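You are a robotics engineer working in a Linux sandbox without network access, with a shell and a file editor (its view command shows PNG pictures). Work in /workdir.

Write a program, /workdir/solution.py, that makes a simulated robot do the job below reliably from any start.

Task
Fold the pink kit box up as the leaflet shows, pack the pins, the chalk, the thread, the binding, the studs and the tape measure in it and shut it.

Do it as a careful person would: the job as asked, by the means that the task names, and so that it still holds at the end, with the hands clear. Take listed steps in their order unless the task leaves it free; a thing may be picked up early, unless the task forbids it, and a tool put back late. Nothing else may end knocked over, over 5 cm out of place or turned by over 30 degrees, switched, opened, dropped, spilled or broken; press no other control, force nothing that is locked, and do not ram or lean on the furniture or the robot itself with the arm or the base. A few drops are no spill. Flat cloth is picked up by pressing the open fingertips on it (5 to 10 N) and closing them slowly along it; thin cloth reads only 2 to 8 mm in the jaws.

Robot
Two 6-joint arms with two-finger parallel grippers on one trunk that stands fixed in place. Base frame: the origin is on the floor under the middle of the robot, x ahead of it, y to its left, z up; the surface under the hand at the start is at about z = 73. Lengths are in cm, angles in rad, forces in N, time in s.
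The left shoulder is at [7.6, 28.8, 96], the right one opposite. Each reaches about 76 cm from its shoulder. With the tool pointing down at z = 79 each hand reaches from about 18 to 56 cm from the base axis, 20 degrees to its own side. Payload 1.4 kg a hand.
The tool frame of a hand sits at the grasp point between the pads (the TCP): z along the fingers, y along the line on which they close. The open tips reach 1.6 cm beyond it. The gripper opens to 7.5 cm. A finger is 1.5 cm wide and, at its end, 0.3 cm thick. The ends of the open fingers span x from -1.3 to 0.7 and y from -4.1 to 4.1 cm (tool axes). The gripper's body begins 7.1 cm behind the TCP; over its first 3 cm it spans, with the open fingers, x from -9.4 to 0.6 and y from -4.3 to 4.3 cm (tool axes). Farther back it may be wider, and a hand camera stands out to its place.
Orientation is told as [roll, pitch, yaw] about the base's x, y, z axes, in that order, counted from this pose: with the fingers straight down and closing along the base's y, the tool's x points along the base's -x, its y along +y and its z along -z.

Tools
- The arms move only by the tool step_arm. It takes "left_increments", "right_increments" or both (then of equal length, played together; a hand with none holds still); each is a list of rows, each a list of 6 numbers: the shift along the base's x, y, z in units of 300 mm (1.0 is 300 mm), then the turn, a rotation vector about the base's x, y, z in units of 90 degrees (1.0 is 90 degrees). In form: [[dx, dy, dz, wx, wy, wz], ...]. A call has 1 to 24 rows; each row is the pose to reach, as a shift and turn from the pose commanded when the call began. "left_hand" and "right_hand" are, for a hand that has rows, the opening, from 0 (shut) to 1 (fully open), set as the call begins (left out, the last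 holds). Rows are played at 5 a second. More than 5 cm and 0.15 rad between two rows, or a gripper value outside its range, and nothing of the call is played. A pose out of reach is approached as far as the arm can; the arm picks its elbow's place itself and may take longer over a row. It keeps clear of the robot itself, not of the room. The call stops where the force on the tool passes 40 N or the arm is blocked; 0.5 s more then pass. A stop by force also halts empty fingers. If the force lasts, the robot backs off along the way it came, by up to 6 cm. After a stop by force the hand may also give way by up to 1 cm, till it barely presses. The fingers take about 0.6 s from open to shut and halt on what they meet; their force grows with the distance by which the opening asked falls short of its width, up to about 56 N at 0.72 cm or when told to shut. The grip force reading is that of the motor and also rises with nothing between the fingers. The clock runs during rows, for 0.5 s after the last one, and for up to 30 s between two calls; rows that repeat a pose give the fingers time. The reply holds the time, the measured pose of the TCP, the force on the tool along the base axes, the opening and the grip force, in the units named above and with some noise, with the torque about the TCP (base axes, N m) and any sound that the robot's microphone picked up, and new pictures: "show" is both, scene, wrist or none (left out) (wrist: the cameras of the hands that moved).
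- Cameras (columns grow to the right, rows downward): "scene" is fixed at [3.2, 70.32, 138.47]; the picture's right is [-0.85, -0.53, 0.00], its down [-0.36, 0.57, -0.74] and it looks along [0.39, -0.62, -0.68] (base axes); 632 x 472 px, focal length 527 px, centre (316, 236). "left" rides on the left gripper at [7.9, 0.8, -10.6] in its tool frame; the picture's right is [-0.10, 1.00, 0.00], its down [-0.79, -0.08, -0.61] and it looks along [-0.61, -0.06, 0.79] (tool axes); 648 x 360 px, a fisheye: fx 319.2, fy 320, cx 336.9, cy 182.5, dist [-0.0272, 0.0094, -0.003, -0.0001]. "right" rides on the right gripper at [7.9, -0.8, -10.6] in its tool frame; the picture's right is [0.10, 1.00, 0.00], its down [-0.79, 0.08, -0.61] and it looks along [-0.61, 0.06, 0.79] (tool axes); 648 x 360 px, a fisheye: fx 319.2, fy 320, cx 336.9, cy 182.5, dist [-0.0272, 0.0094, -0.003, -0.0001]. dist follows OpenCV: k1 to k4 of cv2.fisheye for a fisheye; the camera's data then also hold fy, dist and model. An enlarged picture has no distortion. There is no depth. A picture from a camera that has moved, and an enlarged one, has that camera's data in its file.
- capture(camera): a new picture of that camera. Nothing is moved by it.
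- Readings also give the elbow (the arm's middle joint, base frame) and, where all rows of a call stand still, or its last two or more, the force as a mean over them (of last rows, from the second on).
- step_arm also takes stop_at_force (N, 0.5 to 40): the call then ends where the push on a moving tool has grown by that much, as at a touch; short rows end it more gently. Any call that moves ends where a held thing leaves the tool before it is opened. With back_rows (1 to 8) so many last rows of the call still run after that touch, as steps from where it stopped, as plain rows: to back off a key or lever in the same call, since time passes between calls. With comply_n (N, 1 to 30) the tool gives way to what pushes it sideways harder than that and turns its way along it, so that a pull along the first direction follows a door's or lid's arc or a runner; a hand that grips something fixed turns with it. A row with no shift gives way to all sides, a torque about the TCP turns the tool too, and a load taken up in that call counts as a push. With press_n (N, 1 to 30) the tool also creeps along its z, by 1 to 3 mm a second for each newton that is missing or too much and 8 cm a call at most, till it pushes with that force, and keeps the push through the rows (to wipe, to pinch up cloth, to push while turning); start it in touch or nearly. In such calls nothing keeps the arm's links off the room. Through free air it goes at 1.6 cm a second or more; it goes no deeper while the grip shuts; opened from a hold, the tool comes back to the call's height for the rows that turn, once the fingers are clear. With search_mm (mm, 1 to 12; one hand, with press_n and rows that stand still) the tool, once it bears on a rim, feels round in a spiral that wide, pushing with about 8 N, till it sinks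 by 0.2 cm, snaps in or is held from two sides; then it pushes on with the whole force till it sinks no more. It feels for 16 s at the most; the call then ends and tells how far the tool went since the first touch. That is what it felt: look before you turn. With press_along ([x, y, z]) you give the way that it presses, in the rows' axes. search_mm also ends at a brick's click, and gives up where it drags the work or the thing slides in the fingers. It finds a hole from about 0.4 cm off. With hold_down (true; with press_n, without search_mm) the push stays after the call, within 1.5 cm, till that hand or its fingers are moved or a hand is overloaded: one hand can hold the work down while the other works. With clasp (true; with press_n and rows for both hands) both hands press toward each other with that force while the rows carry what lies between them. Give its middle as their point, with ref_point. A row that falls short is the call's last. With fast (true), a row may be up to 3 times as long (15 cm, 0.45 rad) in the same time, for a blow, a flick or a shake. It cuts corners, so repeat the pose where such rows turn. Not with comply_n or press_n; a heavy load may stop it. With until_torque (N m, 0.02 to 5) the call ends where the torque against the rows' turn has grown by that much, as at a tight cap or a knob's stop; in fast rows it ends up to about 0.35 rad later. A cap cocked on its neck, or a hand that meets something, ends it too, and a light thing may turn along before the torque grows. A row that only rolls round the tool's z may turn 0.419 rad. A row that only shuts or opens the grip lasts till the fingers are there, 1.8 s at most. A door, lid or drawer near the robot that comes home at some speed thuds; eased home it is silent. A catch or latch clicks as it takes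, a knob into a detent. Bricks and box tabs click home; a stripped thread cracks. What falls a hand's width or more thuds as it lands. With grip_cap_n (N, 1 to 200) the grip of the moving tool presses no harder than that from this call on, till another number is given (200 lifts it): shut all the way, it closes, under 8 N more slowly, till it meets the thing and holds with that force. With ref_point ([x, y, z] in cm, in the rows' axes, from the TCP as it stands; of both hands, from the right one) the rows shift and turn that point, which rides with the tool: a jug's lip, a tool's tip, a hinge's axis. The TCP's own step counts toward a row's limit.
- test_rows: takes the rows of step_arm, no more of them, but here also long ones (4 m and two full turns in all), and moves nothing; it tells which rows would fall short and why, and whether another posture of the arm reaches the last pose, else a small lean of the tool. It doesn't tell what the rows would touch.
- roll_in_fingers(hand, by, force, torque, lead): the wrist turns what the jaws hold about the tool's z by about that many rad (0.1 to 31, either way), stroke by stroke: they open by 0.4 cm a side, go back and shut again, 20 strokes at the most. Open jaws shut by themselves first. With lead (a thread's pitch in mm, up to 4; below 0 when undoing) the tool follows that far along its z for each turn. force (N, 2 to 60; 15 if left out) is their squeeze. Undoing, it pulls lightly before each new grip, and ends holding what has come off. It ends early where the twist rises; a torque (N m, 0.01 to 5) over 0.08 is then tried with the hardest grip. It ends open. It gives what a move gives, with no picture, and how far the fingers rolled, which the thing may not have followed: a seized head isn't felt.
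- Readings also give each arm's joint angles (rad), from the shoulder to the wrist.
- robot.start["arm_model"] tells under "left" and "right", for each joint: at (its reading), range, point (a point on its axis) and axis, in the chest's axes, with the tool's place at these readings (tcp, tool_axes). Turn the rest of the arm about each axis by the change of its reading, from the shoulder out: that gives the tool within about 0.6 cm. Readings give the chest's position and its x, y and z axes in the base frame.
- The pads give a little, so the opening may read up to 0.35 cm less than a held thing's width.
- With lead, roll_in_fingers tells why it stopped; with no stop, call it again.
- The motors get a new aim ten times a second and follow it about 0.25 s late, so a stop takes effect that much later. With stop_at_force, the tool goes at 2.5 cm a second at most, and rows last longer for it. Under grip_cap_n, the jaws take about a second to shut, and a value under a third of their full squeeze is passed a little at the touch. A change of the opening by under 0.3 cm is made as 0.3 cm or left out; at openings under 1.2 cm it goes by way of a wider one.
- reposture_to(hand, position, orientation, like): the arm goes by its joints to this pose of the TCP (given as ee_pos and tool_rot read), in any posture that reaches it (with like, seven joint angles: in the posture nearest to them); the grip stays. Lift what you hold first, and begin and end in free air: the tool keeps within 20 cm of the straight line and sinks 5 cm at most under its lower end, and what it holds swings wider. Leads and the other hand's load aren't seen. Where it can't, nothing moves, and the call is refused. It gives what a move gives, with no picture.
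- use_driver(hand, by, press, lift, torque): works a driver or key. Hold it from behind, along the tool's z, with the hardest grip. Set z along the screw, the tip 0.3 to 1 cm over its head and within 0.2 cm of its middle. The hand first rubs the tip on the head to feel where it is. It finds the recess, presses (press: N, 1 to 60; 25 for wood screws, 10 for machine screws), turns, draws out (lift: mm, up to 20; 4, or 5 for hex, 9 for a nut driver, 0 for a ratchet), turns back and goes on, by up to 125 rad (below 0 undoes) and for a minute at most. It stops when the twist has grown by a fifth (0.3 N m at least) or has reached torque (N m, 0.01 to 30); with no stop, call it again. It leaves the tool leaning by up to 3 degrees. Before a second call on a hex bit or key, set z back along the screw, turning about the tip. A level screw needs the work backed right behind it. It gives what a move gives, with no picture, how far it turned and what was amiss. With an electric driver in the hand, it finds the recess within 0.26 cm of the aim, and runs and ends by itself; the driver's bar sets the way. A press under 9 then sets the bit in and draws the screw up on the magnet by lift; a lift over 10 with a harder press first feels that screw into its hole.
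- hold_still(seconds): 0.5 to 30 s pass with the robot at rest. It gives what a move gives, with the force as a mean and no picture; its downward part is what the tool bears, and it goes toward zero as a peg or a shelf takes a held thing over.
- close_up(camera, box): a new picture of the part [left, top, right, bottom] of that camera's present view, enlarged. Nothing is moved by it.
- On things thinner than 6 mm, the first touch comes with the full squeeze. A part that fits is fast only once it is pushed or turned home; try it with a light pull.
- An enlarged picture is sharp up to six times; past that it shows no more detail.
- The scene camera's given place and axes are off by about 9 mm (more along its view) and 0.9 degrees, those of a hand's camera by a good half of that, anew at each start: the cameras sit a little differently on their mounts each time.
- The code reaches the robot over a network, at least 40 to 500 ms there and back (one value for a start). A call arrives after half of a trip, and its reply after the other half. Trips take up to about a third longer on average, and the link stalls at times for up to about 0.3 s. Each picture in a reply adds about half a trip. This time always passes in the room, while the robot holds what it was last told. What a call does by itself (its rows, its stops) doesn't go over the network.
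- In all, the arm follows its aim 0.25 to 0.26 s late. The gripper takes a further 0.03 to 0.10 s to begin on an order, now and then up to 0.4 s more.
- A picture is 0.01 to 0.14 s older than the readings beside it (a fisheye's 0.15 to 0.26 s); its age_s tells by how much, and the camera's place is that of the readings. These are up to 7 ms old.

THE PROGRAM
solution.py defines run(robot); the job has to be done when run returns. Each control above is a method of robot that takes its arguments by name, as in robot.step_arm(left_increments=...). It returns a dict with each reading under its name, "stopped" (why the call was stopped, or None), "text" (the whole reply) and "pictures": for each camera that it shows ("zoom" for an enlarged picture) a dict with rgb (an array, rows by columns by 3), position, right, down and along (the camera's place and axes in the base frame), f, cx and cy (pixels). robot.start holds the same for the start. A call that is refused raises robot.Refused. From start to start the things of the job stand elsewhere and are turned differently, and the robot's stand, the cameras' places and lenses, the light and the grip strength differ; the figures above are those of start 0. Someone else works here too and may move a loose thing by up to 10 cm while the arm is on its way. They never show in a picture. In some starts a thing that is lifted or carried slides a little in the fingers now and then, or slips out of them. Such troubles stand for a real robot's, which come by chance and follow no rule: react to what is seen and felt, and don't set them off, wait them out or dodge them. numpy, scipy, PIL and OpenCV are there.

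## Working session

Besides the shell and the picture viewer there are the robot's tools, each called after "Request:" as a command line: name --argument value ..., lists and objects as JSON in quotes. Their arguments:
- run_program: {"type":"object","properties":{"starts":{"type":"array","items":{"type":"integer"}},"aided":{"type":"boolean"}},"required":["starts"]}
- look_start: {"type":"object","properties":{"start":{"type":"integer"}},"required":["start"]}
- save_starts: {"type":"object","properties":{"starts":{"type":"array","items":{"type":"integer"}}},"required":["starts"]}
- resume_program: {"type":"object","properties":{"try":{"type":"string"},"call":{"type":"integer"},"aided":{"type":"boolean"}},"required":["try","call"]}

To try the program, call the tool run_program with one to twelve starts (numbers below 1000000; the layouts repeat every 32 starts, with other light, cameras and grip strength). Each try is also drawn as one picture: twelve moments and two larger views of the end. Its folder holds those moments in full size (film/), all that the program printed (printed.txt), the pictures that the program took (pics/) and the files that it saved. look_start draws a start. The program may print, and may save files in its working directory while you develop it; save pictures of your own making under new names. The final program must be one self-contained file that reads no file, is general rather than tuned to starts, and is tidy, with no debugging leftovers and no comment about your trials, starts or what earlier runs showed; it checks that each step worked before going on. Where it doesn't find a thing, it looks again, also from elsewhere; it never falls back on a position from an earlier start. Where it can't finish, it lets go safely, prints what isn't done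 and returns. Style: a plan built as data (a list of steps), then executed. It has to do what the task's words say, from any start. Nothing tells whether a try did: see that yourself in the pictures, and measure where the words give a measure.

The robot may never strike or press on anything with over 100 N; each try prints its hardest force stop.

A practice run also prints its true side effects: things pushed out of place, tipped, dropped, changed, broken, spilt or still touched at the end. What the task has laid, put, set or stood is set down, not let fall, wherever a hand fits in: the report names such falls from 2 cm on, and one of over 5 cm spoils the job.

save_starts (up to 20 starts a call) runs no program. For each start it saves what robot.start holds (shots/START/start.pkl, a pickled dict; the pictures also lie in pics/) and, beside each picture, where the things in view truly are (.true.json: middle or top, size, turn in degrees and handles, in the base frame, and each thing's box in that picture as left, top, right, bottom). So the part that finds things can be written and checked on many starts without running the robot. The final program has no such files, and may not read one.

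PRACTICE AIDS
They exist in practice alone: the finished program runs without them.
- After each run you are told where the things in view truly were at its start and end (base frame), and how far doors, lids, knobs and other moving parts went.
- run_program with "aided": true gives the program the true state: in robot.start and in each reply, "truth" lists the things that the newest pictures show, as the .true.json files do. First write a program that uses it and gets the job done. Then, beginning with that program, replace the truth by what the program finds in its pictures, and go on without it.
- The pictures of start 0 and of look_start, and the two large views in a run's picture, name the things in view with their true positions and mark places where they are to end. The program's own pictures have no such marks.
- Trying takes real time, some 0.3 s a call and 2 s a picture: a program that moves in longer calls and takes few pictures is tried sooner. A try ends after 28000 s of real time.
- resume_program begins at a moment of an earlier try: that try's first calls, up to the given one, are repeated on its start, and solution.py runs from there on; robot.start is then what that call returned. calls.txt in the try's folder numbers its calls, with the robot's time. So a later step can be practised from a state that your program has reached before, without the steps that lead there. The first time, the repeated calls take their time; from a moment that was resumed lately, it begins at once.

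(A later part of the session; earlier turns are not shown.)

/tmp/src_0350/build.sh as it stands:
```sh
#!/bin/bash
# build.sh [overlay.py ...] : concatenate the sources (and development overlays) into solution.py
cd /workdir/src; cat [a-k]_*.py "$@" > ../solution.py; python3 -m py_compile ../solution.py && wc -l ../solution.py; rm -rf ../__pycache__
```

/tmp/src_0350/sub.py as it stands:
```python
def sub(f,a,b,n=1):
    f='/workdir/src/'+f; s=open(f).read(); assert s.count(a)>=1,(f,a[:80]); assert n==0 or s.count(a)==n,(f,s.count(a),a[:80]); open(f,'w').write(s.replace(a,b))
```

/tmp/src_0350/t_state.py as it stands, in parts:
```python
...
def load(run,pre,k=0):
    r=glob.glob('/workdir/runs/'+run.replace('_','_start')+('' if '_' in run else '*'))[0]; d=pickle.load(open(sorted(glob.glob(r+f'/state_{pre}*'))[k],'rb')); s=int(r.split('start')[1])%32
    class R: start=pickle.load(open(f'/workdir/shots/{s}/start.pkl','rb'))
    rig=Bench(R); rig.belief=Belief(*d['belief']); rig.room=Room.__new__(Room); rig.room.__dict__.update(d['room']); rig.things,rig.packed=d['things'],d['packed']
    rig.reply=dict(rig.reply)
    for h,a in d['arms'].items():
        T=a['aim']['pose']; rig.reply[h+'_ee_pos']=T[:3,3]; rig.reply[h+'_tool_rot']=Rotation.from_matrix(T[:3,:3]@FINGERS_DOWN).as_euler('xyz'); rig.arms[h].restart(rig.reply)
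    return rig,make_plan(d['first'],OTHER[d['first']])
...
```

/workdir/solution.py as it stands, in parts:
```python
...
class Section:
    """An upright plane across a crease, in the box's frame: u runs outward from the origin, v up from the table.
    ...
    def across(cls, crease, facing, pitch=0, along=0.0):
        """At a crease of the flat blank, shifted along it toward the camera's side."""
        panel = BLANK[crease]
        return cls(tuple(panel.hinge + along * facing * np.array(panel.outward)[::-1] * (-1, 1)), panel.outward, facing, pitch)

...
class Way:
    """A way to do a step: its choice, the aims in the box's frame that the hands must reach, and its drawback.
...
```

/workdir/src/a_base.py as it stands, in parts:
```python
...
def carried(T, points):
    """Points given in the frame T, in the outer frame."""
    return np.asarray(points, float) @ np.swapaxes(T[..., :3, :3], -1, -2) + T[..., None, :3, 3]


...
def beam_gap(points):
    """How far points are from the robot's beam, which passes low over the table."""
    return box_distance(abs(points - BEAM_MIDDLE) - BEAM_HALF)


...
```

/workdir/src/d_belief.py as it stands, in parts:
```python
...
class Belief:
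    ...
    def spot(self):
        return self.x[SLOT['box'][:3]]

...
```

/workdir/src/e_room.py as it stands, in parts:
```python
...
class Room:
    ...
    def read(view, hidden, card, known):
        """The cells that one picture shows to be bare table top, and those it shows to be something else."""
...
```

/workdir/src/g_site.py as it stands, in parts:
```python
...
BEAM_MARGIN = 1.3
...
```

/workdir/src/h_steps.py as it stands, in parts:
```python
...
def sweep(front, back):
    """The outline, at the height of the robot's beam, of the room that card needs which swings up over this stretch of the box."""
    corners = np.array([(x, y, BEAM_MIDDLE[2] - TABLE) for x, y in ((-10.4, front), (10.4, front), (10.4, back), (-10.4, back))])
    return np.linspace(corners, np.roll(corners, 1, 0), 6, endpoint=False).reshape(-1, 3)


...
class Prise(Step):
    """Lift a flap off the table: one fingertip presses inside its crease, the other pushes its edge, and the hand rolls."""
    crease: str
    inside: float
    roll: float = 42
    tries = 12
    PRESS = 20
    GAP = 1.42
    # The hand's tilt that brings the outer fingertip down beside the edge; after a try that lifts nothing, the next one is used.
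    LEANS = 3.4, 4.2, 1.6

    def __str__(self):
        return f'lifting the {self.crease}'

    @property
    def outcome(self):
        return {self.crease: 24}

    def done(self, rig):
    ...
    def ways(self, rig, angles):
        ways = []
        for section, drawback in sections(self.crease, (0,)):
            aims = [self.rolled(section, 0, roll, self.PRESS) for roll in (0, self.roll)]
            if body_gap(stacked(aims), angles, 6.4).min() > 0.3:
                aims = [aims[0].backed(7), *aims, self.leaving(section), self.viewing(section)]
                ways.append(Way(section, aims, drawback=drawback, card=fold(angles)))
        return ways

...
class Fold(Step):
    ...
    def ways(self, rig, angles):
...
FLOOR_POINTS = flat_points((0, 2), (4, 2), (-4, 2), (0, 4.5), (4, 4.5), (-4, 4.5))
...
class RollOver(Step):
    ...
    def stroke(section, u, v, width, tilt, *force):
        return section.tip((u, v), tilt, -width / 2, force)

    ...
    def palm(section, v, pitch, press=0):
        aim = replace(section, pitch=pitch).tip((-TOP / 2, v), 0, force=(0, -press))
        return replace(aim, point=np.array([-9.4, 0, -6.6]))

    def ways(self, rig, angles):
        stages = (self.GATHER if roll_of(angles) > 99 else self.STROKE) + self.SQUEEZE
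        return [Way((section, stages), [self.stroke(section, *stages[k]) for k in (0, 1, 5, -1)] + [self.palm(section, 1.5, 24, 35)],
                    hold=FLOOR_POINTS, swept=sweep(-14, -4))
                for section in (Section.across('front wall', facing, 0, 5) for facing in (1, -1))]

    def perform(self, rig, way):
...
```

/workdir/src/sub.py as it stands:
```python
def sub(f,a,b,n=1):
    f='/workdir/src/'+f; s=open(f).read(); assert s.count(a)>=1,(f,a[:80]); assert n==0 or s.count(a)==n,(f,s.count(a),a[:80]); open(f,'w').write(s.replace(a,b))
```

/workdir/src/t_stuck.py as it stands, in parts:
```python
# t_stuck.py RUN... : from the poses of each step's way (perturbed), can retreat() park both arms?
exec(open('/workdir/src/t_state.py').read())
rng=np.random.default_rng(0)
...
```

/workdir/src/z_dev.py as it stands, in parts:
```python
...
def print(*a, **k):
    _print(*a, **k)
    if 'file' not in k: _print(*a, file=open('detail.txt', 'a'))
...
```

Request:
resume_program --try "129_start324" --call 131 --aided true

```text
start 324: the program ran to its end; ended at 517 s after 78 calls; force stops 1, the hardest at 40 N; side effects: none; picture: runs/132_start324/film.png
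truly, at the start (base frame, cm): pink kit box middle [30.0, 17.3, 73.1], turned -55.0 degrees; pins middle [43.3, -11.4, 74.8], turned 114.0 degrees; pink kit box inside top [30.1, 17.4, 73.3], turned -55.0 degrees; chalk middle [48.6, 0.7, 74.7], turned 104.0 degrees; thread middle [60.3, -5.3, 74.8], turned 118.0 degrees; binding middle [57.0, 3.8, 74.8], turned 107.0 degrees; studs middle [40.1, -2.3, 74.8], turned 110.0 degrees; tape measure middle [51.7, -8.1, 74.8], turned 110.0 degrees; pink kit box back wall middle [38.7, 23.3, 73.1], turned to -0.0 degrees (shut 90.0, open 0.0); pink kit box left side middle [22.6, 28.1, 73.1], turned to 0.0 degrees (shut 90.0, open 0.0); pink kit box left back ear middle [31.2, 34.0, 73.1], turned to 0.0 degrees (shut 90.0, open 0.0); pink kit box right side middle [37.4, 6.5, 73.1], turned to 0.0 degrees (shut 90.0, open 0.0); pink kit box front wall middle [21.2, 11.3, 73.1], turned to -0.0 degrees (shut 90.0, open 0.0); pink kit box right back ear middle [46.0, 12.5, 73.1], turned to 0.0 degrees (shut 90.0, open 0.0); pink kit box lid middle [47.0, 29.0, 73.1], turned to 0.0 degrees (shut 90.0, open 0.0); pink kit box wall top middle [19.0, 9.7, 73.1], turned to -0.0 degrees (shut 90.0, open 0.0)
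truly, at the end (base frame, cm): pink kit box middle [30.9, 32.7, 73.1], turned 100.0 degrees; pins middle [43.3, -11.4, 74.8], turned 114.0 degrees; pink kit box inside top [30.8, 32.6, 73.3], turned 100.0 degrees; chalk middle [48.6, 0.7, 74.7], turned 104.0 degrees; thread middle [60.3, -5.3, 74.8], turned 118.0 degrees; binding middle [57.0, 3.8, 74.8], turned 107.0 degrees; studs middle [40.1, -2.3, 74.8], turned 110.0 degrees; tape measure middle [51.7, -8.1, 74.8], turned 110.0 degrees; pink kit box left side middle [33.0, 20.2, 74.4], turned to 31.8 degrees (shut 90.0, open 0.0); pink kit box left back ear middle [22.7, 18.4, 74.4], turned to 0.2 degrees (shut 90.0, open 0.0); pink kit box left front ear middle [43.6, 22.0, 74.4], turned to 0.2 degrees (shut 90.0, open 0.0); pink kit box front wall middle [41.4, 34.4, 73.2], turned to 0.3 degrees (shut 90.0, open 0.0); pink kit box back wall middle [20.5, 30.9, 73.2], turned to 0.0 degrees (shut 90.0, open 0.0); pink kit box wall top middle [44.0, 34.9, 73.2], turned to -0.1 degrees (shut 90.0, open 0.0); pink kit box inner wall middle [46.7, 35.3, 73.2], turned to -0.0 degrees (shut 90.0, open 0.0); pink kit box right side middle [29.1, 43.4, 75.6], turned to 85.3 degrees (shut 90.0, open 0.0)
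truly, parts that move: pink kit box back wall turns from 90 (shut) to 0 (open) degrees: -0 at the start, -0 to 0.2 on the way, 0 at the end; pink kit box left side turns from 90 (shut) to 0 (open) degrees: 0 at the start, 0 to 66.2 on the way, 31.8 at the end; pink kit box left back ear turns from 90 (shut) to 0 (open) degrees: 0 at the start, 0 to 0.2 on the way, 0.2 at the end; pink kit box right side turns from 90 (shut) to 0 (open) degrees: 0 at the start, 0 to 86.1 on the way, 85.3 at the end; pink kit box front wall turns from 90 (shut) to 0 (open) degrees: -0 at the start, -0 to 0.3 on the way, 0.3 at the end; pink kit box right back ear turns from 90 (shut) to 0 (open) degrees: 0 at the start, -7.6 to 0 on the way, -7.6 at the end; pink kit box lid turns from 90 (shut) to 0 (open) degrees: 0 at the start, 0 to 0 on the way, -0 at the end; pink kit box wall top turns from 90 (shut) to 0 (open) degrees: -0 at the start, -0.1 to -0 on the way, -0.1 at the end
While lifting the left side: stopped in row 9 (left hand): the force on the tool passed its limit at 40 N (the readings are from after the stop); the commanded pose is now the measured one
stopped
cpu 12
```

```bash
cd /workdir; cat runs/132_start324/detail.txt
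```

```text
364 == 2 lifting the left side ([-10.6, 0.0], -1, 0) 2.0
367 see l 0.80 !fw4/13 (32,33,99) e[0.8 0.5 0.2]
370  * perf:1744 [-0.4  0.9] 99.0  ls=0 l: F[0 0 1] w7.33 loc[-12.2  -1.    1.2] off[ 0.  -0.1  0.1]
373  * perf:1745 [-0.4  0.9] 99.0  ls=0 l: F[ 2 -1 10] w7.31 loc[-12.2  -0.9   0.2] off[0.  0.  0.1]
375  * perf:1746 [-0.4  0.9] 99.0  ls=0 l: F[0 0 8] w6.01 loc[-12.4  -1.1   0.1] off[-0.3 -0.1 -0. ]
377  * perf:1747 [-0.4  0.9] 99.0  ls=0 l: F[-2 -1 19] w5.98 loc[-12.3  -1.1   0.1] off[-0.2 -0.1 -0.1]
384  * perf:1748 [-0.6  1. ] 99.0  ls=0 l: F[-3  0 19] w5.49 loc[-12.   -1.2   0.1] off[-0.2 -0.1 -0.1]
387  * perf:1749 [-0.4  0.9] 99.0  ls=8 l: F[-4  2 16] w3.56 loc[-10.8  -1.2   1.4] off[ 0.3 -0.2 -0.8]
389  * perf:1750 [-0.4  0.9] 99.0  ls=8 l: F[ 1 -1 10] w6.71 loc[-12.1  -1.1   2.6] off[-0.5 -0.1  0. ]
392  * perf:1751 [-0.4  0.9] 99.0  ls=8 l: F[ 0 -1 -2] w6.76 loc[-10.3  -1.    6. ] off[-0.1 -0.1  0. ]
392 see l 0.93 (32,33,99) e[0.9 0.5 0.3] ls=9/8
397 == 2 lifting the left side ([-10.6, 0.0], -1, 0) 2.0
400 see l 0.98 (32,33,99) e[0.8 0.5 0.3]
402  * perf:1744 [-0.4  0.9] 99.0  ls=8 l: F[ 0 -1  1] w7.28 loc[-12.2  -0.9   1.2] off[-0.1  0.  -0. ]
405  * perf:1745 [-0.4  0.9] 99.0  ls=8 l: F[ 1 -1  9] w7.25 loc[-12.2  -0.9   0.2] off[-0.   0.   0.1]
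407  * perf:1746 [-0.4  0.9] 99.0  ls=8 l: F[0 1 9] w6.08 loc[-12.4  -1.1   0.1] off[-0.3 -0.1 -0. ]
409  * perf:1747 [-0.4  0.9] 99.0  ls=8 l: F[-2  0 19] w6.06 loc[-12.3  -1.1   0.1] off[-0.2 -0.1 -0.1]
416  * perf:1748 [-0.6  0.8] 99.0  ls=8 l: F[-2  1 20] w5.51 loc[-12.   -1.1   0.1] off[-0.2 -0.1 -0.1]
419 STOP stopped in row 9 (left hand): the force on the tool passed its limit at 40 N (the readings are from after the stop); the commanded pose is now the measured one []
419  * perf:1749 [-0.   0.8] 99.0  ls=19 l: F[-1 -2 -1] w4.39 loc[-12.3  -0.8   1.9] off[0. 0. 0.]
While lifting the left side: stopped in row 9 (left hand): the force on the tool passed its limit at 40 N (the readings are from after the stop); the commanded pose is now the measured one
421  * retr:2600 [-0.   0.8] 99.0  ls=19 l: F[0 1 1] w5.38 loc[-12.4  -1.    2. ] off[-0.1 -0.1  0.1]
424  * retr:2602 [-0.   0.8] 99.0  ls=19 l: F[0 1 0] w5.38 loc[-9.8 -1.1  9.1] off[ 0.2 -0.2 -0.1]
479 see llrrs 0.90 !fw4/13 !rw13/30 (32,33,100) e[0.9 0.5 1. ] ls=15/19
484 == 2 lifting the left side ([-10.6, 0.0], -1, 0) 2.0
487 see l 0.97 (32,33,100) e[0.9 0.4 0.9]
490  * perf:1744 [-0.3  1. ] 99.0  ls=19 l: F[0 0 0] w7.1 loc[-12.2  -0.9   1.2] off[ 0.1  0.3 -0. ]
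492  * perf:1745 [-0.3  1. ] 99.0  ls=19 l: F[2 2 9] w7.07 loc[-12.3  -1.2   0.2] off[-0.1 -0.   0.1]
495  * perf:1746 [-0.5  1. ] 99.0  ls=19 l: F[-1  1  6] w5.88 loc[-12.2  -1.3   0.1] off[-0.3 -0.1 -0. ]
497  * perf:1747 [-0.5  1. ] 99.0  ls=19 l: F[-3  0 18] w5.88 loc[-12.   -1.4   0.1] off[-0.1 -0.2 -0.1]
504  * perf:1748 [-0.6  0.9] 99.0  ls=19 l: F[-2  1 18] w5.49 loc[-11.9  -1.3   0.1] off[-0.1 -0.2 -0.1]
507  * perf:1749 [-0.1  0.9] 100.0  ls=66 l: F[-7  1 16] w4.13 loc[-11.5  -1.2   1.6] off[-0.2 -0.3 -0.4]
509  * perf:1750 [-0.1  0.9] 100.0  ls=32 l: F[-3 -1  6] w6.76 loc[-12.4  -1.2   2.7] off[-0.5 -0.3  0. ]
512  * perf:1751 [0. 1.] 100.0  ls=32 l: F[0 0 0] w6.84 loc[-10.8  -1.1   6.2] off[-0.1 -0.2  0.2]
512 see l 0.99 (32,33,100) e[ 1.   0.3 -0. ] ls=30/32
stopped
cpu 12
```

```bash
cd /workdir/src && python3 - <<'E'
from sub import sub
sub('h_steps.py', "    LEANS = 3.4, 4.2, 1.6\n", "    LEANS = 2.5, 3.4, 4.3, 1.6\n")
sub('h_steps.py', """        return [Way((section, stages), [self.stroke(section, *stages[k]) for k in (0, 1, 5, -1)] + [self.palm(section, 1.5, 24, 35)],
                    hold=FLOOR_POINTS, swept=sweep(-14, -4))
                for section in (Section.across('front wall', facing, 0, 5) for facing in (1, -1))]
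""", """        ways = []
        for facing, drawback in ((1, 0), (-1, 0.7)):
            section = Section.across('front wall', facing, 0, 5)
            aims = [self.stroke(section, *stages[k]) for k in (0, 1, 5, -1)] + [self.palm(section, 1.5, 24, 35)]
            ways.append(Way((section, stages), aims, drawback=drawback, hold=FLOOR_POINTS, swept=sweep(-14, -4)))
        return ways
""")
E
cd .. && src/build.sh && mkdir -p bak/100 && cp src/*.py bak/100/ && cp solution.py bak/final_133.py && python3 -m pyflakes solution.py; awk 'length>143' solution.py | wc -l; diff bak/final_123.py solution.py
```

```text
2706 ../solution.py
0
188a189,193
> def beam_gap(points):
>     """How far points are from the robot's beam, which passes low over the table."""
>     return box_distance(abs(points - BEAM_MIDDLE) - BEAM_HALF)
> 
> 
192d196
<     beam = box_distance(abs(at - BEAM_MIDDLE) - BEAM_HALF)
194c198
<     return (np.minimum(beam, shoulder) - BALLS[:, 3]).min(-1)
---
>     return (np.minimum(beam_gap(at), shoulder) - BALLS[:, 3]).min(-1)
1353a1358
> BEAM_MARGIN = 1.3
1367a1373
>     Card that rises high passes through the swept points, which have to keep clear of the robot's beam.
1376a1383
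>     swept: list = ()
1384c1391
<         self.tries, self.hindrances = Counter(), []
---
>         self.tries, self.misses, self.hindrances = Counter(), Counter(), []
1423a1431,1432
>         if len(way.swept):
>             rating = np.minimum(rating, beam_gap(carried(frames, way.swept)).min(-1) - BEAM_MARGIN)
1487,1488c1496,1499
<         return np.concatenate([np.minimum(lookup(clear, carried(frames, outline)).min(-1),
<                                           (lookup(self.room.to_edge, carried(frames, floor)) - (7, -3, -3, -3, -3)).min(-1))
---
>         high = rim[rim[:, 2] > 6.3][::4]
>         return np.concatenate([np.min([lookup(clear, carried(frames, outline)).min(-1),
>                                        beam_gap(carried(frames, high)).min(-1, initial=np.inf) - BEAM_MARGIN,
>                                        (lookup(self.room.to_edge, carried(frames, floor)) - (7, -3, -3, -3, -3)).min(-1)], 0)
1669a1681,1686
> def sweep(front, back):
>     """The outline, at the height of the robot's beam, of the room that card needs which swings up over this stretch of the box."""
>     corners = np.array([(x, y, BEAM_MIDDLE[2] - TABLE) for x, y in ((-10.4, front), (10.4, front), (10.4, back), (-10.4, back))])
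>     return np.linspace(corners, np.roll(corners, 1, 0), 6, endpoint=False).reshape(-1, 3)
> 
> 
1678a1696,1697
>     # The hand's tilt that brings the outer fingertip down beside the edge; after a try that lifts nothing, the next one is used.
>     LEANS = 2.5, 3.4, 4.3, 1.6
1718a1738
>         lean = self.LEANS[rig.misses[self] % len(self.LEANS)]
1721c1741
<             return section.tip((u, v), 2.5, -width / 2, (-pull, -press), -0.1 * width * (pull > 0))
---
>             return section.tip((u, v), lean, -width / 2, (-pull, -press), -0.1 * width * (pull > 0))
1734a1755
>         rig.misses[self] += rig.belief.angles[self.crease] < own + 3
1856a1878,1885
> class Steepen(Fold):
>     """Bend the inner wall further if the front wall could not be raised by it: a steeper flap can be taken at more places."""
> 
>     def done(self, rig):
>         return not rig.tries[RaiseFront()] or rise(rig.belief.angles, self.crease) >= self.enough - rig.lenience(self)
> 
> 
> @dataclass(frozen=True)
1866c1895
<         return rig.belief.angles['front wall'] >= 42 or roll_of(rig.belief.angles) > 70
---
>         return rig.belief.angles['front wall'] >= 42 - rig.lenience(self) or roll_of(rig.belief.angles) > 70
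1880c1909
<                 ways.append(Way(grasp, aims, drawback=drawback, hold=FLOOR_POINTS))
---
>                 ways.append(Way(grasp, aims, drawback=drawback, hold=FLOOR_POINTS, swept=sweep(-15, -7)))
1936,1937c1965,1970
<         return [Way((section, stages), [self.stroke(section, *stages[k]) for k in (0, 1, 5, -1)] + [self.palm(section, 1.5, 24, 35)],
<                     hold=FLOOR_POINTS) for section in (Section.across('front wall', facing, 0, 5) for facing in (1, -1))]
---
>         ways = []
>         for facing, drawback in ((1, 0), (-1, 0.7)):
>             section = Section.across('front wall', facing, 0, 5)
>             aims = [self.stroke(section, *stages[k]) for k in (0, 1, 5, -1)] + [self.palm(section, 1.5, 24, 35)]
>             ways.append(Way((section, stages), aims, drawback=drawback, hold=FLOOR_POINTS, swept=sweep(-14, -4)))
>         return ways
1946a1980,1981
>         if (self.stroke(section, *stages[-1]).pose - rig.local('left'))[1, 3] > 2.2:
>             raise Hindered('the fingers have not come over the front wall')
2296c2331
<                                 abs(pitch) / 100, stance=press.shifted(0)))
---
>                                 abs(pitch) / 100, stance=press.shifted(0), swept=shut.swept))
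2380c2415
<             ways.append(Way((back, front), left, right))
---
>             ways.append(Way((back, front), left, right, swept=sweep(-8, 30)))
2591c2626
<     plan += [Prise('inner wall', 0.4, 37), RaiseFront(), RollOver()]
---
>     plan += [Prise('inner wall', 0.4, 37), Steepen('inner wall', 85, 38), RaiseFront(), RollOver()]
2629c2664
<     """Do each step until it is seen to be done, going back to the one before if that has come undone."""
---
>     """Do each step until it is seen to be done, going back to the one before if that has come undone. Return what is left."""
2637c2672
<             return plan[at:]
---
>             return list(dict.fromkeys(str(later) for later in plan[at:] if not later.done(rig)))
2671c2706
<     print('Not done: ' + ', '.join(map(str, left)) if left else 'The box is folded, packed and shut.')
---
>     print('Not done: ' + ', '.join(left) if left else 'The box is folded, packed and shut.')
python3.13: No module named pyflakes
```

```bash
cd /workdir && cat src/t_state.py; ls runs/12[12]_start*/state_3[89]* | awk -F/ '{print $2, $3}' | awk '{a[$1]=a[$1]" "$2} END{for(k in a) print k, a[k]}' | sort | head -30; sed -n 2305,2335p solution.py; sed -n 2395,2420p solution.py
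```

```text
# load(run, prefix) -> offline rig at a saved state
import pickle,time,sys,glob
exec(''.join(open(f).read() for f in sorted(glob.glob('/workdir/src/[a-k]_*.py'))))
np.set_printoptions(precision=2,suppress=True,linewidth=200)
def load(run,pre,k=0):
    r=glob.glob('/workdir/runs/'+run.replace('_','_start')+('' if '_' in run else '*'))[0]; d=pickle.load(open(sorted(glob.glob(r+f'/state_{pre}*'))[k],'rb')); s=int(r.split('start')[1])%32
    class R: start=pickle.load(open(f'/workdir/shots/{s}/start.pkl','rb'))
    rig=Bench(R); rig.belief=Belief(*d['belief']); rig.room=Room.__new__(Room); rig.room.__dict__.update(d['room']); rig.things,rig.packed=d['things'],d['packed']
    rig.reply=dict(rig.reply)
    for h,a in d['arms'].items():
        T=a['aim']['pose']; rig.reply[h+'_ee_pos']=T[:3,3]; rig.reply[h+'_tool_rot']=Rotation.from_matrix(T[:3,:3]@FINGERS_DOWN).as_euler('xyz'); rig.arms[h].restart(rig.reply)
    return rig,make_plan(d['first'],OTHER[d['first']])
def explain(rig,way,frame=None):
    frame=rig.frame if frame is None else frame
    for h in HANDS:
        for a in getattr(way,h):
            a=a.within(frame); e=rig.belief.x[SLOT[h]]; q=joints(h,a.pose)-e[:6]; c=a.command(h)-e[:6]; rm=lambda q:np.minimum(q-LIMITS[0],LIMITS[1]-q)
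            print(h,a.pose[:3,3].round(0),'room',rm(q).min().round(2),'j',rm(q).argmin()+1,'cmd',rm(c).min().round(2),'j',rm(c).argmin()+1,'trunk',trunk_gap(h,a.pose).round(1),'room',rig.room_gap(balls(h,a.pose),BALLS[:,3]).round(1),'lean',norm(chain(h,c+e[:6])[0][:3,3]-a.pose[:3,3]).round(1))
    if len(way.hold): print('stance',rig.find_stance(way,rig.belief.angles,frame)[0])
121_start153  state_38_1616.9.pkl state_39_1709.2.pkl
121_start161  state_38_1659.4.pkl state_38_1693.9.pkl state_39_1790.9.pkl
121_start165  state_38_1312.1.pkl state_38_1344.5.pkl state_39_1435.5.pkl
121_start166  state_38_1472.9.pkl state_39_1556.1.pkl
121_start167  state_38_1632.6.pkl state_38_1664.4.pkl state_39_1756.4.pkl
121_start168  state_38_1708.5.pkl state_39_1804.0.pkl
121_start169  state_38_1698.6.pkl state_39_1786.0.pkl
121_start170  state_38_1786.6.pkl state_38_1815.0.pkl state_39_1911.9.pkl
121_start194  state_38_2048.2.pkl state_38_2078.1.pkl state_39_2165.9.pkl
121_start196  state_38_2178.0.pkl state_38_2216.4.pkl state_39_2312.4.pkl
122_start163  state_38_1771.5.pkl state_38_1801.6.pkl state_39_1896.1.pkl
122_start164  state_38_2063.2.pkl state_38_2095.4.pkl state_39_2186.3.pkl
122_start172  state_38_1549.8.pkl state_39_1633.7.pkl
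122_start173  state_38_1756.6.pkl state_39_1850.0.pkl
122_start174  state_38_1576.7.pkl state_39_1662.8.pkl
122_start175  state_38_1829.3.pkl state_39_1915.7.pkl
122_start176  state_38_1368.5.pkl state_38_1401.7.pkl state_39_1492.1.pkl
122_start177  state_38_1610.8.pkl state_39_1697.0.pkl
122_start178  state_38_1527.2.pkl state_39_1616.5.pkl
122_start179  state_38_1562.8.pkl state_39_1647.3.pkl
122_start228  state_38_1757.8.pkl state_39_1849.5.pkl state_39_1883.8.pkl
    def done(self, rig):
        return rise(rig.belief.angles, 'lid') >= 55

    @staticmethod
    def lifting(grasp, total):
        flap = total + grasp.rest + 4
        return replace(grasp.section, origin=(0, 0)).tip(lid_point(total) + grasp.radius * polar(flap), 90 - flap)

    @staticmethod
    def pushing(section, total, back=0.0):
        """The flank of the shut fingers against the lid's edge, their tips well behind the lid."""
        tilt = np.interp(total, (16, 40, 100, 180), (15, 25, 35, 10))
        flank, depth = max(total, 109 - tilt), np.interp(total, (16, 25, 85, 120), (4.5, 5.7, 3.4, 4))
        return section.tip(lid_point(total) - depth * polar(flank) + (0.4 + back) * polar(flank - 90), tilt)

    def ways(self, rig, angles):
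        """Only such as leave the box where it can be shut, for it is hard to move once the lid is up."""
        ways = []
        for shut, pitch in product(Shut().ways(rig, angles), (0, 15, -15, 30, -30)):
            section = shut.choice[0]
            grasp = Grasp(Section.across('lid flap', section.facing, pitch), FLAP, angles['lid flap'])
            aims = [self.pushing(section, 20, 1.5), self.pushing(section, 120), self.pushing(section, 62, 3).backed(6),
                    self.lifting(grasp, 66)]
            press = before(-section.facing, THINGS['studs'].slot[0]).tip((-THINGS['studs'].slot[1], 2.1), 28, force=(0, -10))
            if body_gap(stacked(grasp.aims()), angles, CARD, ['lid', 'lid flap']).min() > 0.1:
                ways.append(Way((section, grasp), shut.left + grasp.aims() + aims, shut.right + [press.shifted(7 * UP), press],
                                abs(pitch) / 100, stance=press.shifted(0), swept=shut.swept))
        return ways

    def perform(self, rig, way):
        section = way.choice[0]
    @staticmethod
    def on_lid(lid, back=2.5):
        return (-HALF_WIDTH, WALL + CARD / 2) + (LID - back) * polar(90 - lid) + CARD / 2 * polar(180 - lid)

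    def pressing(self, section, lid, tilt, width):
        return section.tip(self.on_lid(lid), tilt, -width / 2)

    def straddling(self, section, lid, flap, radius):
        """One fingertip on the lid and the other on the flap: the aim and the opening."""
        tip = self.on_lid(lid, 0) + radius * polar(90 - lid - flap) + CARD / 2 * (polar(180 - lid - flap) - polar(180 - lid))
        across = tip - self.on_lid(lid)
        return section.tip(tip, -np.degrees(np.arctan2(across[1], across[0])), norm(across) / 2), norm(across)

    def ways(self, rig, angles):
        ways = []
        for facing in (1, -1):
            back, front = behind(facing), before(-facing, facing)
            left = [self.entering(back, 50), self.keeping(back, 50), self.keeping(back, 110, 4), self.keeping(back, self.KEPT, 4)]
            right = [front.tip((10.3, 9), 50), front.tip((8.5, 3.9), 50), self.pressing(front, 54, 15, JAWS).shifted(3 * UP),
                     self.straddling(front, *self.TUCK[3])[0], self.pressing(front, 94, 0, 5)]
            ways.append(Way((back, front), left, right, swept=sweep(-8, 30)))
        return ways

    def perform(self, rig, way):
        back, front = way.choice
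        self.bring_over(rig, way)
```

```bash
cd /workdir/src && cat > /tmp/t_sw.py <<'E'
exec(open('/workdir/src/t_state.py').read())
for f in sorted(glob.glob('/workdir/runs/12[12]_start*'))+sorted(glob.glob('/workdir/runs/117_start*')):
    run=f.split('/')[-1].replace('start','')
    for pre in ('39','33'):
        if glob.glob(f+f'/state_{pre}*') and (pre=='39')==(not run.startswith('117')):
            rig,plan=load(run,pre,-1)
            print(run,int(run.split('_')[1])%32,rig.belief.spot.round(0),'beam',(beam_gap(carried(rig.frame,sweep(-8,30))).min()-BEAM_MARGIN).round(1),end=' | ')
E
python3 /tmp/t_sw.py
```

```text
121_153 25 [37.  5.  3.] beam 7.9 | 121_161 1 [  31.   12. -361.] beam 3.5 | 121_165 5 [  32.   14. -356.] beam 2.7 | 121_166 6 [  37.    9. -354.] beam 6.4 | 121_167 7 [  43.    5. -364.] beam 15.0 | 121_168 8 [35.  5.  6.] beam 5.1 | 121_169 9 [  39.    2. -355.] beam 9.3 | 121_170 10 [  35.   15. -354.] beam 4.6 | 121_194 2 [33. 16.  9.] beam 1.7 | 121_196 4 [30. 18.  6.] beam 0.5 | 122_163 3 [31. 15.  2.] beam 2.7 | 122_164 4 [31. 18.  7.] beam 1.4 | 122_172 12 [35.  6.  3.] beam 6.1 | 122_173 13 [35.  6. -4.] beam 7.7 | 122_174 14 [  39.    1. -352.] beam 8.0 | 122_175 15 [  37.    2. -354.] beam 7.0 | 122_176 16 [  33.   16. -353.] beam 3.0 | 122_177 17 [  36.    3. -353.] beam 5.0 | 122_178 18 [  35.    6. -362.] beam 7.8 | 122_179 19 [32. 13.  6.] beam 2.5 | 122_228 4 [30. 17.  3.] beam 1.7 | 117_141 13 [  33.   10. -351.] beam 1.7 | 117_142 14 [  37.    4. -362.] beam 9.8 | 117_143 15 [  37.    6. -356.] beam 7.7 | 117_144 16 [  38.    6. -355.] beam 8.5 | 117_145 17 [33.  6.  6.] beam 2.9 | 117_146 18 [  36.    5. -354.] beam 5.7 | 117_147 19 [33. 11.  8.] beam 1.5 | 117_148 20 [  41.    7. -351.] beam 8.9 | 117_149 21 [41.  6.  4.] beam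 11.5 | 117_150 22 [  32.   11. -356.] beam 2.6 | 117_151 23 [  38.    5. -354.] beam 8.1 | 117_152 24 [  37.    3. -354.] beam 6.1 | 
```

Request:
run_program --starts '[548,580,322,214,215,216,217,218,219,220,221,222]'

```text
start 548: the program ran to its end; ended at 2355 s after 935 calls; force stops 1, the hardest at 40 N; side effects: none; picture: runs/133_start548/film.png
truly, at the start (base frame, cm): pink kit box middle [30.0, 17.3, 73.1], turned -55.0 degrees; pins middle [43.3, -11.4, 74.8], turned 114.0 degrees; pink kit box inside top [30.1, 17.4, 73.3], turned -55.0 degrees; chalk middle [48.6, 0.7, 74.7], turned 104.0 degrees; thread middle [60.3, -5.3, 74.8], turned 118.0 degrees; binding middle [57.0, 3.8, 74.8], turned 107.0 degrees; studs middle [40.1, -2.3, 74.8], turned 110.0 degrees; tape measure middle [51.7, -8.1, 74.8], turned 110.0 degrees; pink kit box front wall middle [21.2, 11.3, 73.1], turned to -0.0 degrees (shut 90.0, open 0.0); pink kit box wall top middle [19.0, 9.7, 73.1], turned to -0.0 degrees (shut 90.0, open 0.0); pink kit box right side middle [37.4, 6.5, 73.1], turned to 0.0 degrees (shut 90.0, open 0.0); pink kit box back wall middle [38.7, 23.3, 73.1], turned to -0.0 degrees (shut 90.0, open 0.0); pink kit box left side middle [22.6, 28.1, 73.1], turned to 0.0 degrees (shut 90.0, open 0.0); pink kit box inner wall middle [16.8, 8.2, 73.1], turned to -0.0 degrees (shut 90.0, open 0.0); pink kit box right front ear middle [28.5, 0.4, 73.1], turned to -0.0 degrees (shut 90.0, open 0.0); pink kit box left front ear middle [13.7, 22.0, 73.1], turned to -0.0 degrees (shut 90.0, open 0.0)
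truly, at the end (base frame, cm): pink kit box lid middle [29.1, 17.4, 77.7], turned to 94.2 degrees (shut 90.0, open 0.0); pink kit box back wall middle [28.8, 25.0, 75.6], turned to 87.5 degrees (shut 90.0, open 0.0); pink kit box right side middle [39.8, 17.1, 75.6], turned to 89.6 degrees (shut 90.0, open 0.0); pink kit box left back ear middle [20.8, 24.2, 75.6], turned to 89.4 degrees (shut 90.0, open 0.0); pink kit box wall top middle [29.4, 8.9, 78.0], turned to 85.3 degrees (shut 90.0, open 0.0); pink kit box inner wall middle [29.4, 9.2, 75.7], turned to 93.8 degrees (shut 90.0, open 0.0); pink kit box front wall middle [29.4, 8.5, 75.6], turned to 89.4 degrees (shut 90.0, open 0.0); pink kit box left lid wing middle [19.0, 16.7, 75.9], turned to 92.4 degrees (shut 90.0, open 0.0); pink kit box left side middle [18.4, 16.3, 75.6], turned to 89.5 degrees (shut 90.0, open 0.0); kit box leaflet middle [57.4, 56.8, 86.3], turned -47.0 degrees; small work board middle [50.2, -3.8, 73.4], turned 110.0 degrees
truly, parts that move: pink kit box front wall turns from 90 (shut) to 0 (open) degrees: -0 at the start, -0.2 to 90.6 on the way, 89.4 at the end; pink kit box wall top turns from 90 (shut) to 0 (open) degrees: -0 at the start, -0.8 to 86.7 on the way, 85.3 at the end; pink kit box right side turns from 90 (shut) to 0 (open) degrees: 0 at the start, 0 to 143.7 on the way, 89.6 at the end; pink kit box back wall turns from 90 (shut) to 0 (open) degrees: -0 at the start, -2.1 to 90.5 on the way, 87.5 at the end; pink kit box left side turns from 90 (shut) to 0 (open) degrees: 0 at the start, 0 to 144.1 on the way, 89.5 at the end; pink kit box inner wall turns from 90 (shut) to 0 (open) degrees: -0 at the start, -0.2 to 125.5 on the way, 93.8 at the end; pink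 kit box right front ear turns from 90 (shut) to 0 (open) degrees: -0 at the start, -17.3 to 154.1 on the way, 89.6 at the end; pink kit box left front ear turns from 90 (shut) to 0 (open) degrees: -0 at the start, -18.4 to 147.5 on the way, 89.6 at the end
While lifting the left side: stopped in row 8 (left hand): the force on the tool passed its limit at 40 N (the readings are from after the stop); the commanded pose is now the measured one
While packing the binding: the binding lay elsewhere
While packing the binding: the binding lay elsewhere
While squaring the back ears: the ear is not between the jaws
The box is folded, packed and shut.

start 580: the program ran to its end; ended at 2253 s after 892 calls; force stops 1, the hardest at 40 N; side effects: none; picture: runs/133_start580/film.png
truly, at the start (base frame, cm): pink kit box middle [30.0, 17.3, 73.1], turned -55.0 degrees; pins middle [43.3, -11.4, 74.8], turned 114.0 degrees; pink kit box inside top [30.1, 17.4, 73.3], turned -55.0 degrees; chalk middle [48.6, 0.7, 74.7], turned 104.0 degrees; thread middle [60.3, -5.3, 74.8], turned 118.0 degrees; binding middle [57.0, 3.8, 74.8], turned 107.0 degrees; studs middle [40.1, -2.3, 74.8], turned 110.0 degrees; tape measure middle [51.7, -8.1, 74.8], turned 110.0 degrees; pink kit box right front ear middle [28.5, 0.4, 73.1], turned to -0.0 degrees (shut 90.0, open 0.0); small work board middle [50.2, -3.8, 73.4], turned 110.0 degrees; pink kit box right side middle [37.4, 6.5, 73.1], turned to 0.0 degrees (shut 90.0, open 0.0); pink kit box front wall middle [21.2, 11.3, 73.1], turned to -0.0 degrees (shut 90.0, open 0.0); pink kit box wall top middle [19.0, 9.7, 73.1], turned to -0.0 degrees (shut 90.0, open 0.0); pink kit box back wall middle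 [38.7, 23.3, 73.1], turned to -0.0 degrees (shut 90.0, open 0.0); pink kit box inner wall middle [16.8, 8.2, 73.1], turned to -0.0 degrees (shut 90.0, open 0.0); pink kit box right back ear middle [46.0, 12.5, 73.1], turned to 0.0 degrees (shut 90.0, open 0.0)
truly, at the end (base frame, cm): pink kit box inside top [32.3, 17.2, 73.3], turned 11.0 degrees; pink kit box lid middle [32.2, 17.7, 77.6], turned to 94.9 degrees (shut 90.0, open 0.0); pink kit box back wall middle [30.7, 25.1, 75.6], turned to 87.5 degrees (shut 90.0, open 0.0); pink kit box right side middle [42.7, 19.0, 75.6], turned to 90.5 degrees (shut 90.0, open 0.0); pink kit box wall top middle [33.8, 9.3, 78.0], turned to 84.2 degrees (shut 90.0, open 0.0); pink kit box left back ear middle [23.0, 23.2, 75.5], turned to 89.4 degrees (shut 90.0, open 0.0); pink kit box inner wall middle [33.7, 9.7, 75.7], turned to 95.0 degrees (shut 90.0, open 0.0); pink kit box lid flap middle [33.7, 10.1, 75.3], turned to 84.7 degrees (shut 90.0, open 0.0); pink kit box front wall middle [33.9, 9.0, 75.6], turned to 89.4 degrees (shut 90.0, open 0.0); pink kit box left lid wing middle [22.3, 15.5, 75.8], turned to 92.4 degrees (shut 90.0, open 0.0); pink kit box left side middle [21.9, 15.0, 75.6], turned to 89.9 degrees (shut 90.0, open 0.0); kit box leaflet middle [57.4, 56.8, 86.3], turned -47.0 degrees
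truly, parts that move: pink kit box right front ear turns from 90 (shut) to 0 (open) degrees: -0 at the start, -18.9 to 154.8 on the way, 89.6 at the end; pink kit box right side turns from 90 (shut) to 0 (open) degrees: 0 at the start, 0 to 144.3 on the way, 90.5 at the end; pink kit box front wall turns from 90 (shut) to 0 (open) degrees: -0 at the start, -0.4 to 90.6 on the way, 89.4 at the end; pink kit box wall top turns from 90 (shut) to 0 (open) degrees: -0 at the start, -0.6 to 86.6 on the way, 84.2 at the end; pink kit box back wall turns from 90 (shut) to 0 (open) degrees: -0 at the start, -1.4 to 90.5 on the way, 87.5 at the end; pink kit box inner wall turns from 90 (shut) to 0 (open) degrees: -0 at the start, -0 to 128.8 on the way, 95 at the end; pink kit box right back ear turns from 90 (shut) to 0 (open) degrees: 0 at the start, -19.2 to 154.7 on the way, 89.5 at the end; pink kit box lid turns from 90 (shut) to 0 (open) degrees: 0 at the start, -0.1 to 94.9 on the way, 94.9 at the end
While lifting the right wing: stopped in row 9 (left hand): the force on the tool passed its limit at 40 N (the readings are from after the stop); the commanded pose is now the measured one
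While fetching the thread: no free way for the right arm
While packing the thread: the thread lay elsewhere
While packing the binding: the binding lay elsewhere
The box is folded, packed and shut.

start 322: the program ran to its end; ended at 2339 s after 868 calls; force stops 0; side effects: none; picture: runs/133_start322/film.png
truly, at the start (base frame, cm): pink kit box middle [33.4, 25.7, 73.1], turned 11.0 degrees; pins middle [65.4, 2.1, 74.8], turned -80.0 degrees; pink kit box inside top [33.4, 25.9, 73.3], turned 11.0 degrees; chalk middle [57.4, -8.3, 74.7], turned -90.0 degrees; thread middle [47.5, 0.4, 74.8], turned -76.0 degrees; binding middle [48.4, -9.2, 74.8], turned -87.0 degrees; studs middle [66.3, -7.4, 74.8], turned -84.0 degrees; tape measure middle [56.4, 1.0, 74.8], turned -84.0 degrees; pink kit box front wall middle [35.5, 15.3, 73.1], turned to -0.0 degrees (shut 90.0, open 0.0); pink kit box right side middle [46.2, 28.3, 73.1], turned to 0.0 degrees (shut 90.0, open 0.0); pink kit box wall top middle [36.1, 12.7, 73.1], turned to -0.0 degrees (shut 90.0, open 0.0); pink kit box right front ear middle [48.4, 17.8, 73.1], turned to -0.0 degrees (shut 90.0, open 0.0); pink kit box inner wall middle [36.6, 10.0, 73.1], turned to -0.0 degrees (shut 90.0, open 0.0); pink kit box back wall middle [31.4, 36.1, 73.1], turned to -0.0 degrees (shut 90.0, open 0.0); pink kit box left side middle [20.6, 23.1, 73.1], turned to 0.0 degrees (shut 90.0, open 0.0); pink kit box right back ear middle [44.2, 38.6, 73.1], turned to 0.0 degrees (shut 90.0, open 0.0)
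truly, at the end (base frame, cm): pink kit box middle [36.7, 14.0, 73.1], turned 7.0 degrees; pink kit box back wall middle [35.8, 22.2, 75.6], turned to 87.4 degrees (shut 90.0, open 0.0); pink kit box lid middle [36.7, 14.7, 77.8], turned to 93.5 degrees (shut 90.0, open 0.0); pink kit box right lid wing middle [46.7, 15.6, 76.0], turned to 92.8 degrees (shut 90.0, open 0.0); pink kit box left back ear middle [27.9, 20.9, 75.6], turned to 89.4 degrees (shut 90.0, open 0.0); pink kit box right side middle [47.3, 15.3, 75.6], turned to 89.4 degrees (shut 90.0, open 0.0); kit box leaflet middle [55.6, 53.7, 86.3], turned -59.0 degrees; pink kit box wall top middle [37.7, 6.2, 78.0], turned to 83.3 degrees (shut 90.0, open 0.0); pink kit box left lid wing middle [26.6, 13.2, 76.0], turned to 92.5 degrees (shut 90.0, open 0.0); pink kit box left side middle [26.1, 12.7, 75.6], turned to 89.4 degrees (shut 90.0, open 0.0); pink kit box lid flap middle [37.6, 7.0, 75.7], turned to 86.2 degrees (shut 90.0, open 0.0); pink kit box inner wall middle [37.6, 6.6, 75.7], turned to 95.8 degrees (shut 90.0, open 0.0); pink kit box front wall middle [37.7, 5.9, 75.6], turned to 89.4 degrees (shut 90.0, open 0.0); pink kit box left front ear middle [30.0, 5.3, 75.6], turned to 89.6 degrees (shut 90.0, open 0.0)
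truly, parts that move: pink kit box front wall turns from 90 (shut) to 0 (open) degrees: -0 at the start, -0.2 to 90.6 on the way, 89.4 at the end; pink kit box right side turns from 90 (shut) to 0 (open) degrees: 0 at the start, 0 to 145.2 on the way, 89.4 at the end; pink kit box wall top turns from 90 (shut) to 0 (open) degrees: -0 at the start, -1.1 to 84.7 on the way, 83.3 at the end; pink kit box right front ear turns from 90 (shut) to 0 (open) degrees: -0 at the start, -21.2 to 154.3 on the way, 89.6 at the end; pink kit box inner wall turns from 90 (shut) to 0 (open) degrees: -0 at the start, -0.2 to 126 on the way, 95.8 at the end; pink kit box back wall turns from 90 (shut) to 0 (open) degrees: -0 at the start, -1.5 to 90.5 on the way, 87.4 at the end; pink kit box left side turns from 90 (shut) to 0 (open) degrees: 0 at the start, 0 to 142.9 on the way, 89.4 at the end; pink kit box right back ear turns from 90 (shut) to 0 (open) degrees: 0 at the start, -21.5 to 154.2 on the way, 89.4 at the end
While packing the pins: the pins lay elsewhere
The box is folded, packed and shut.

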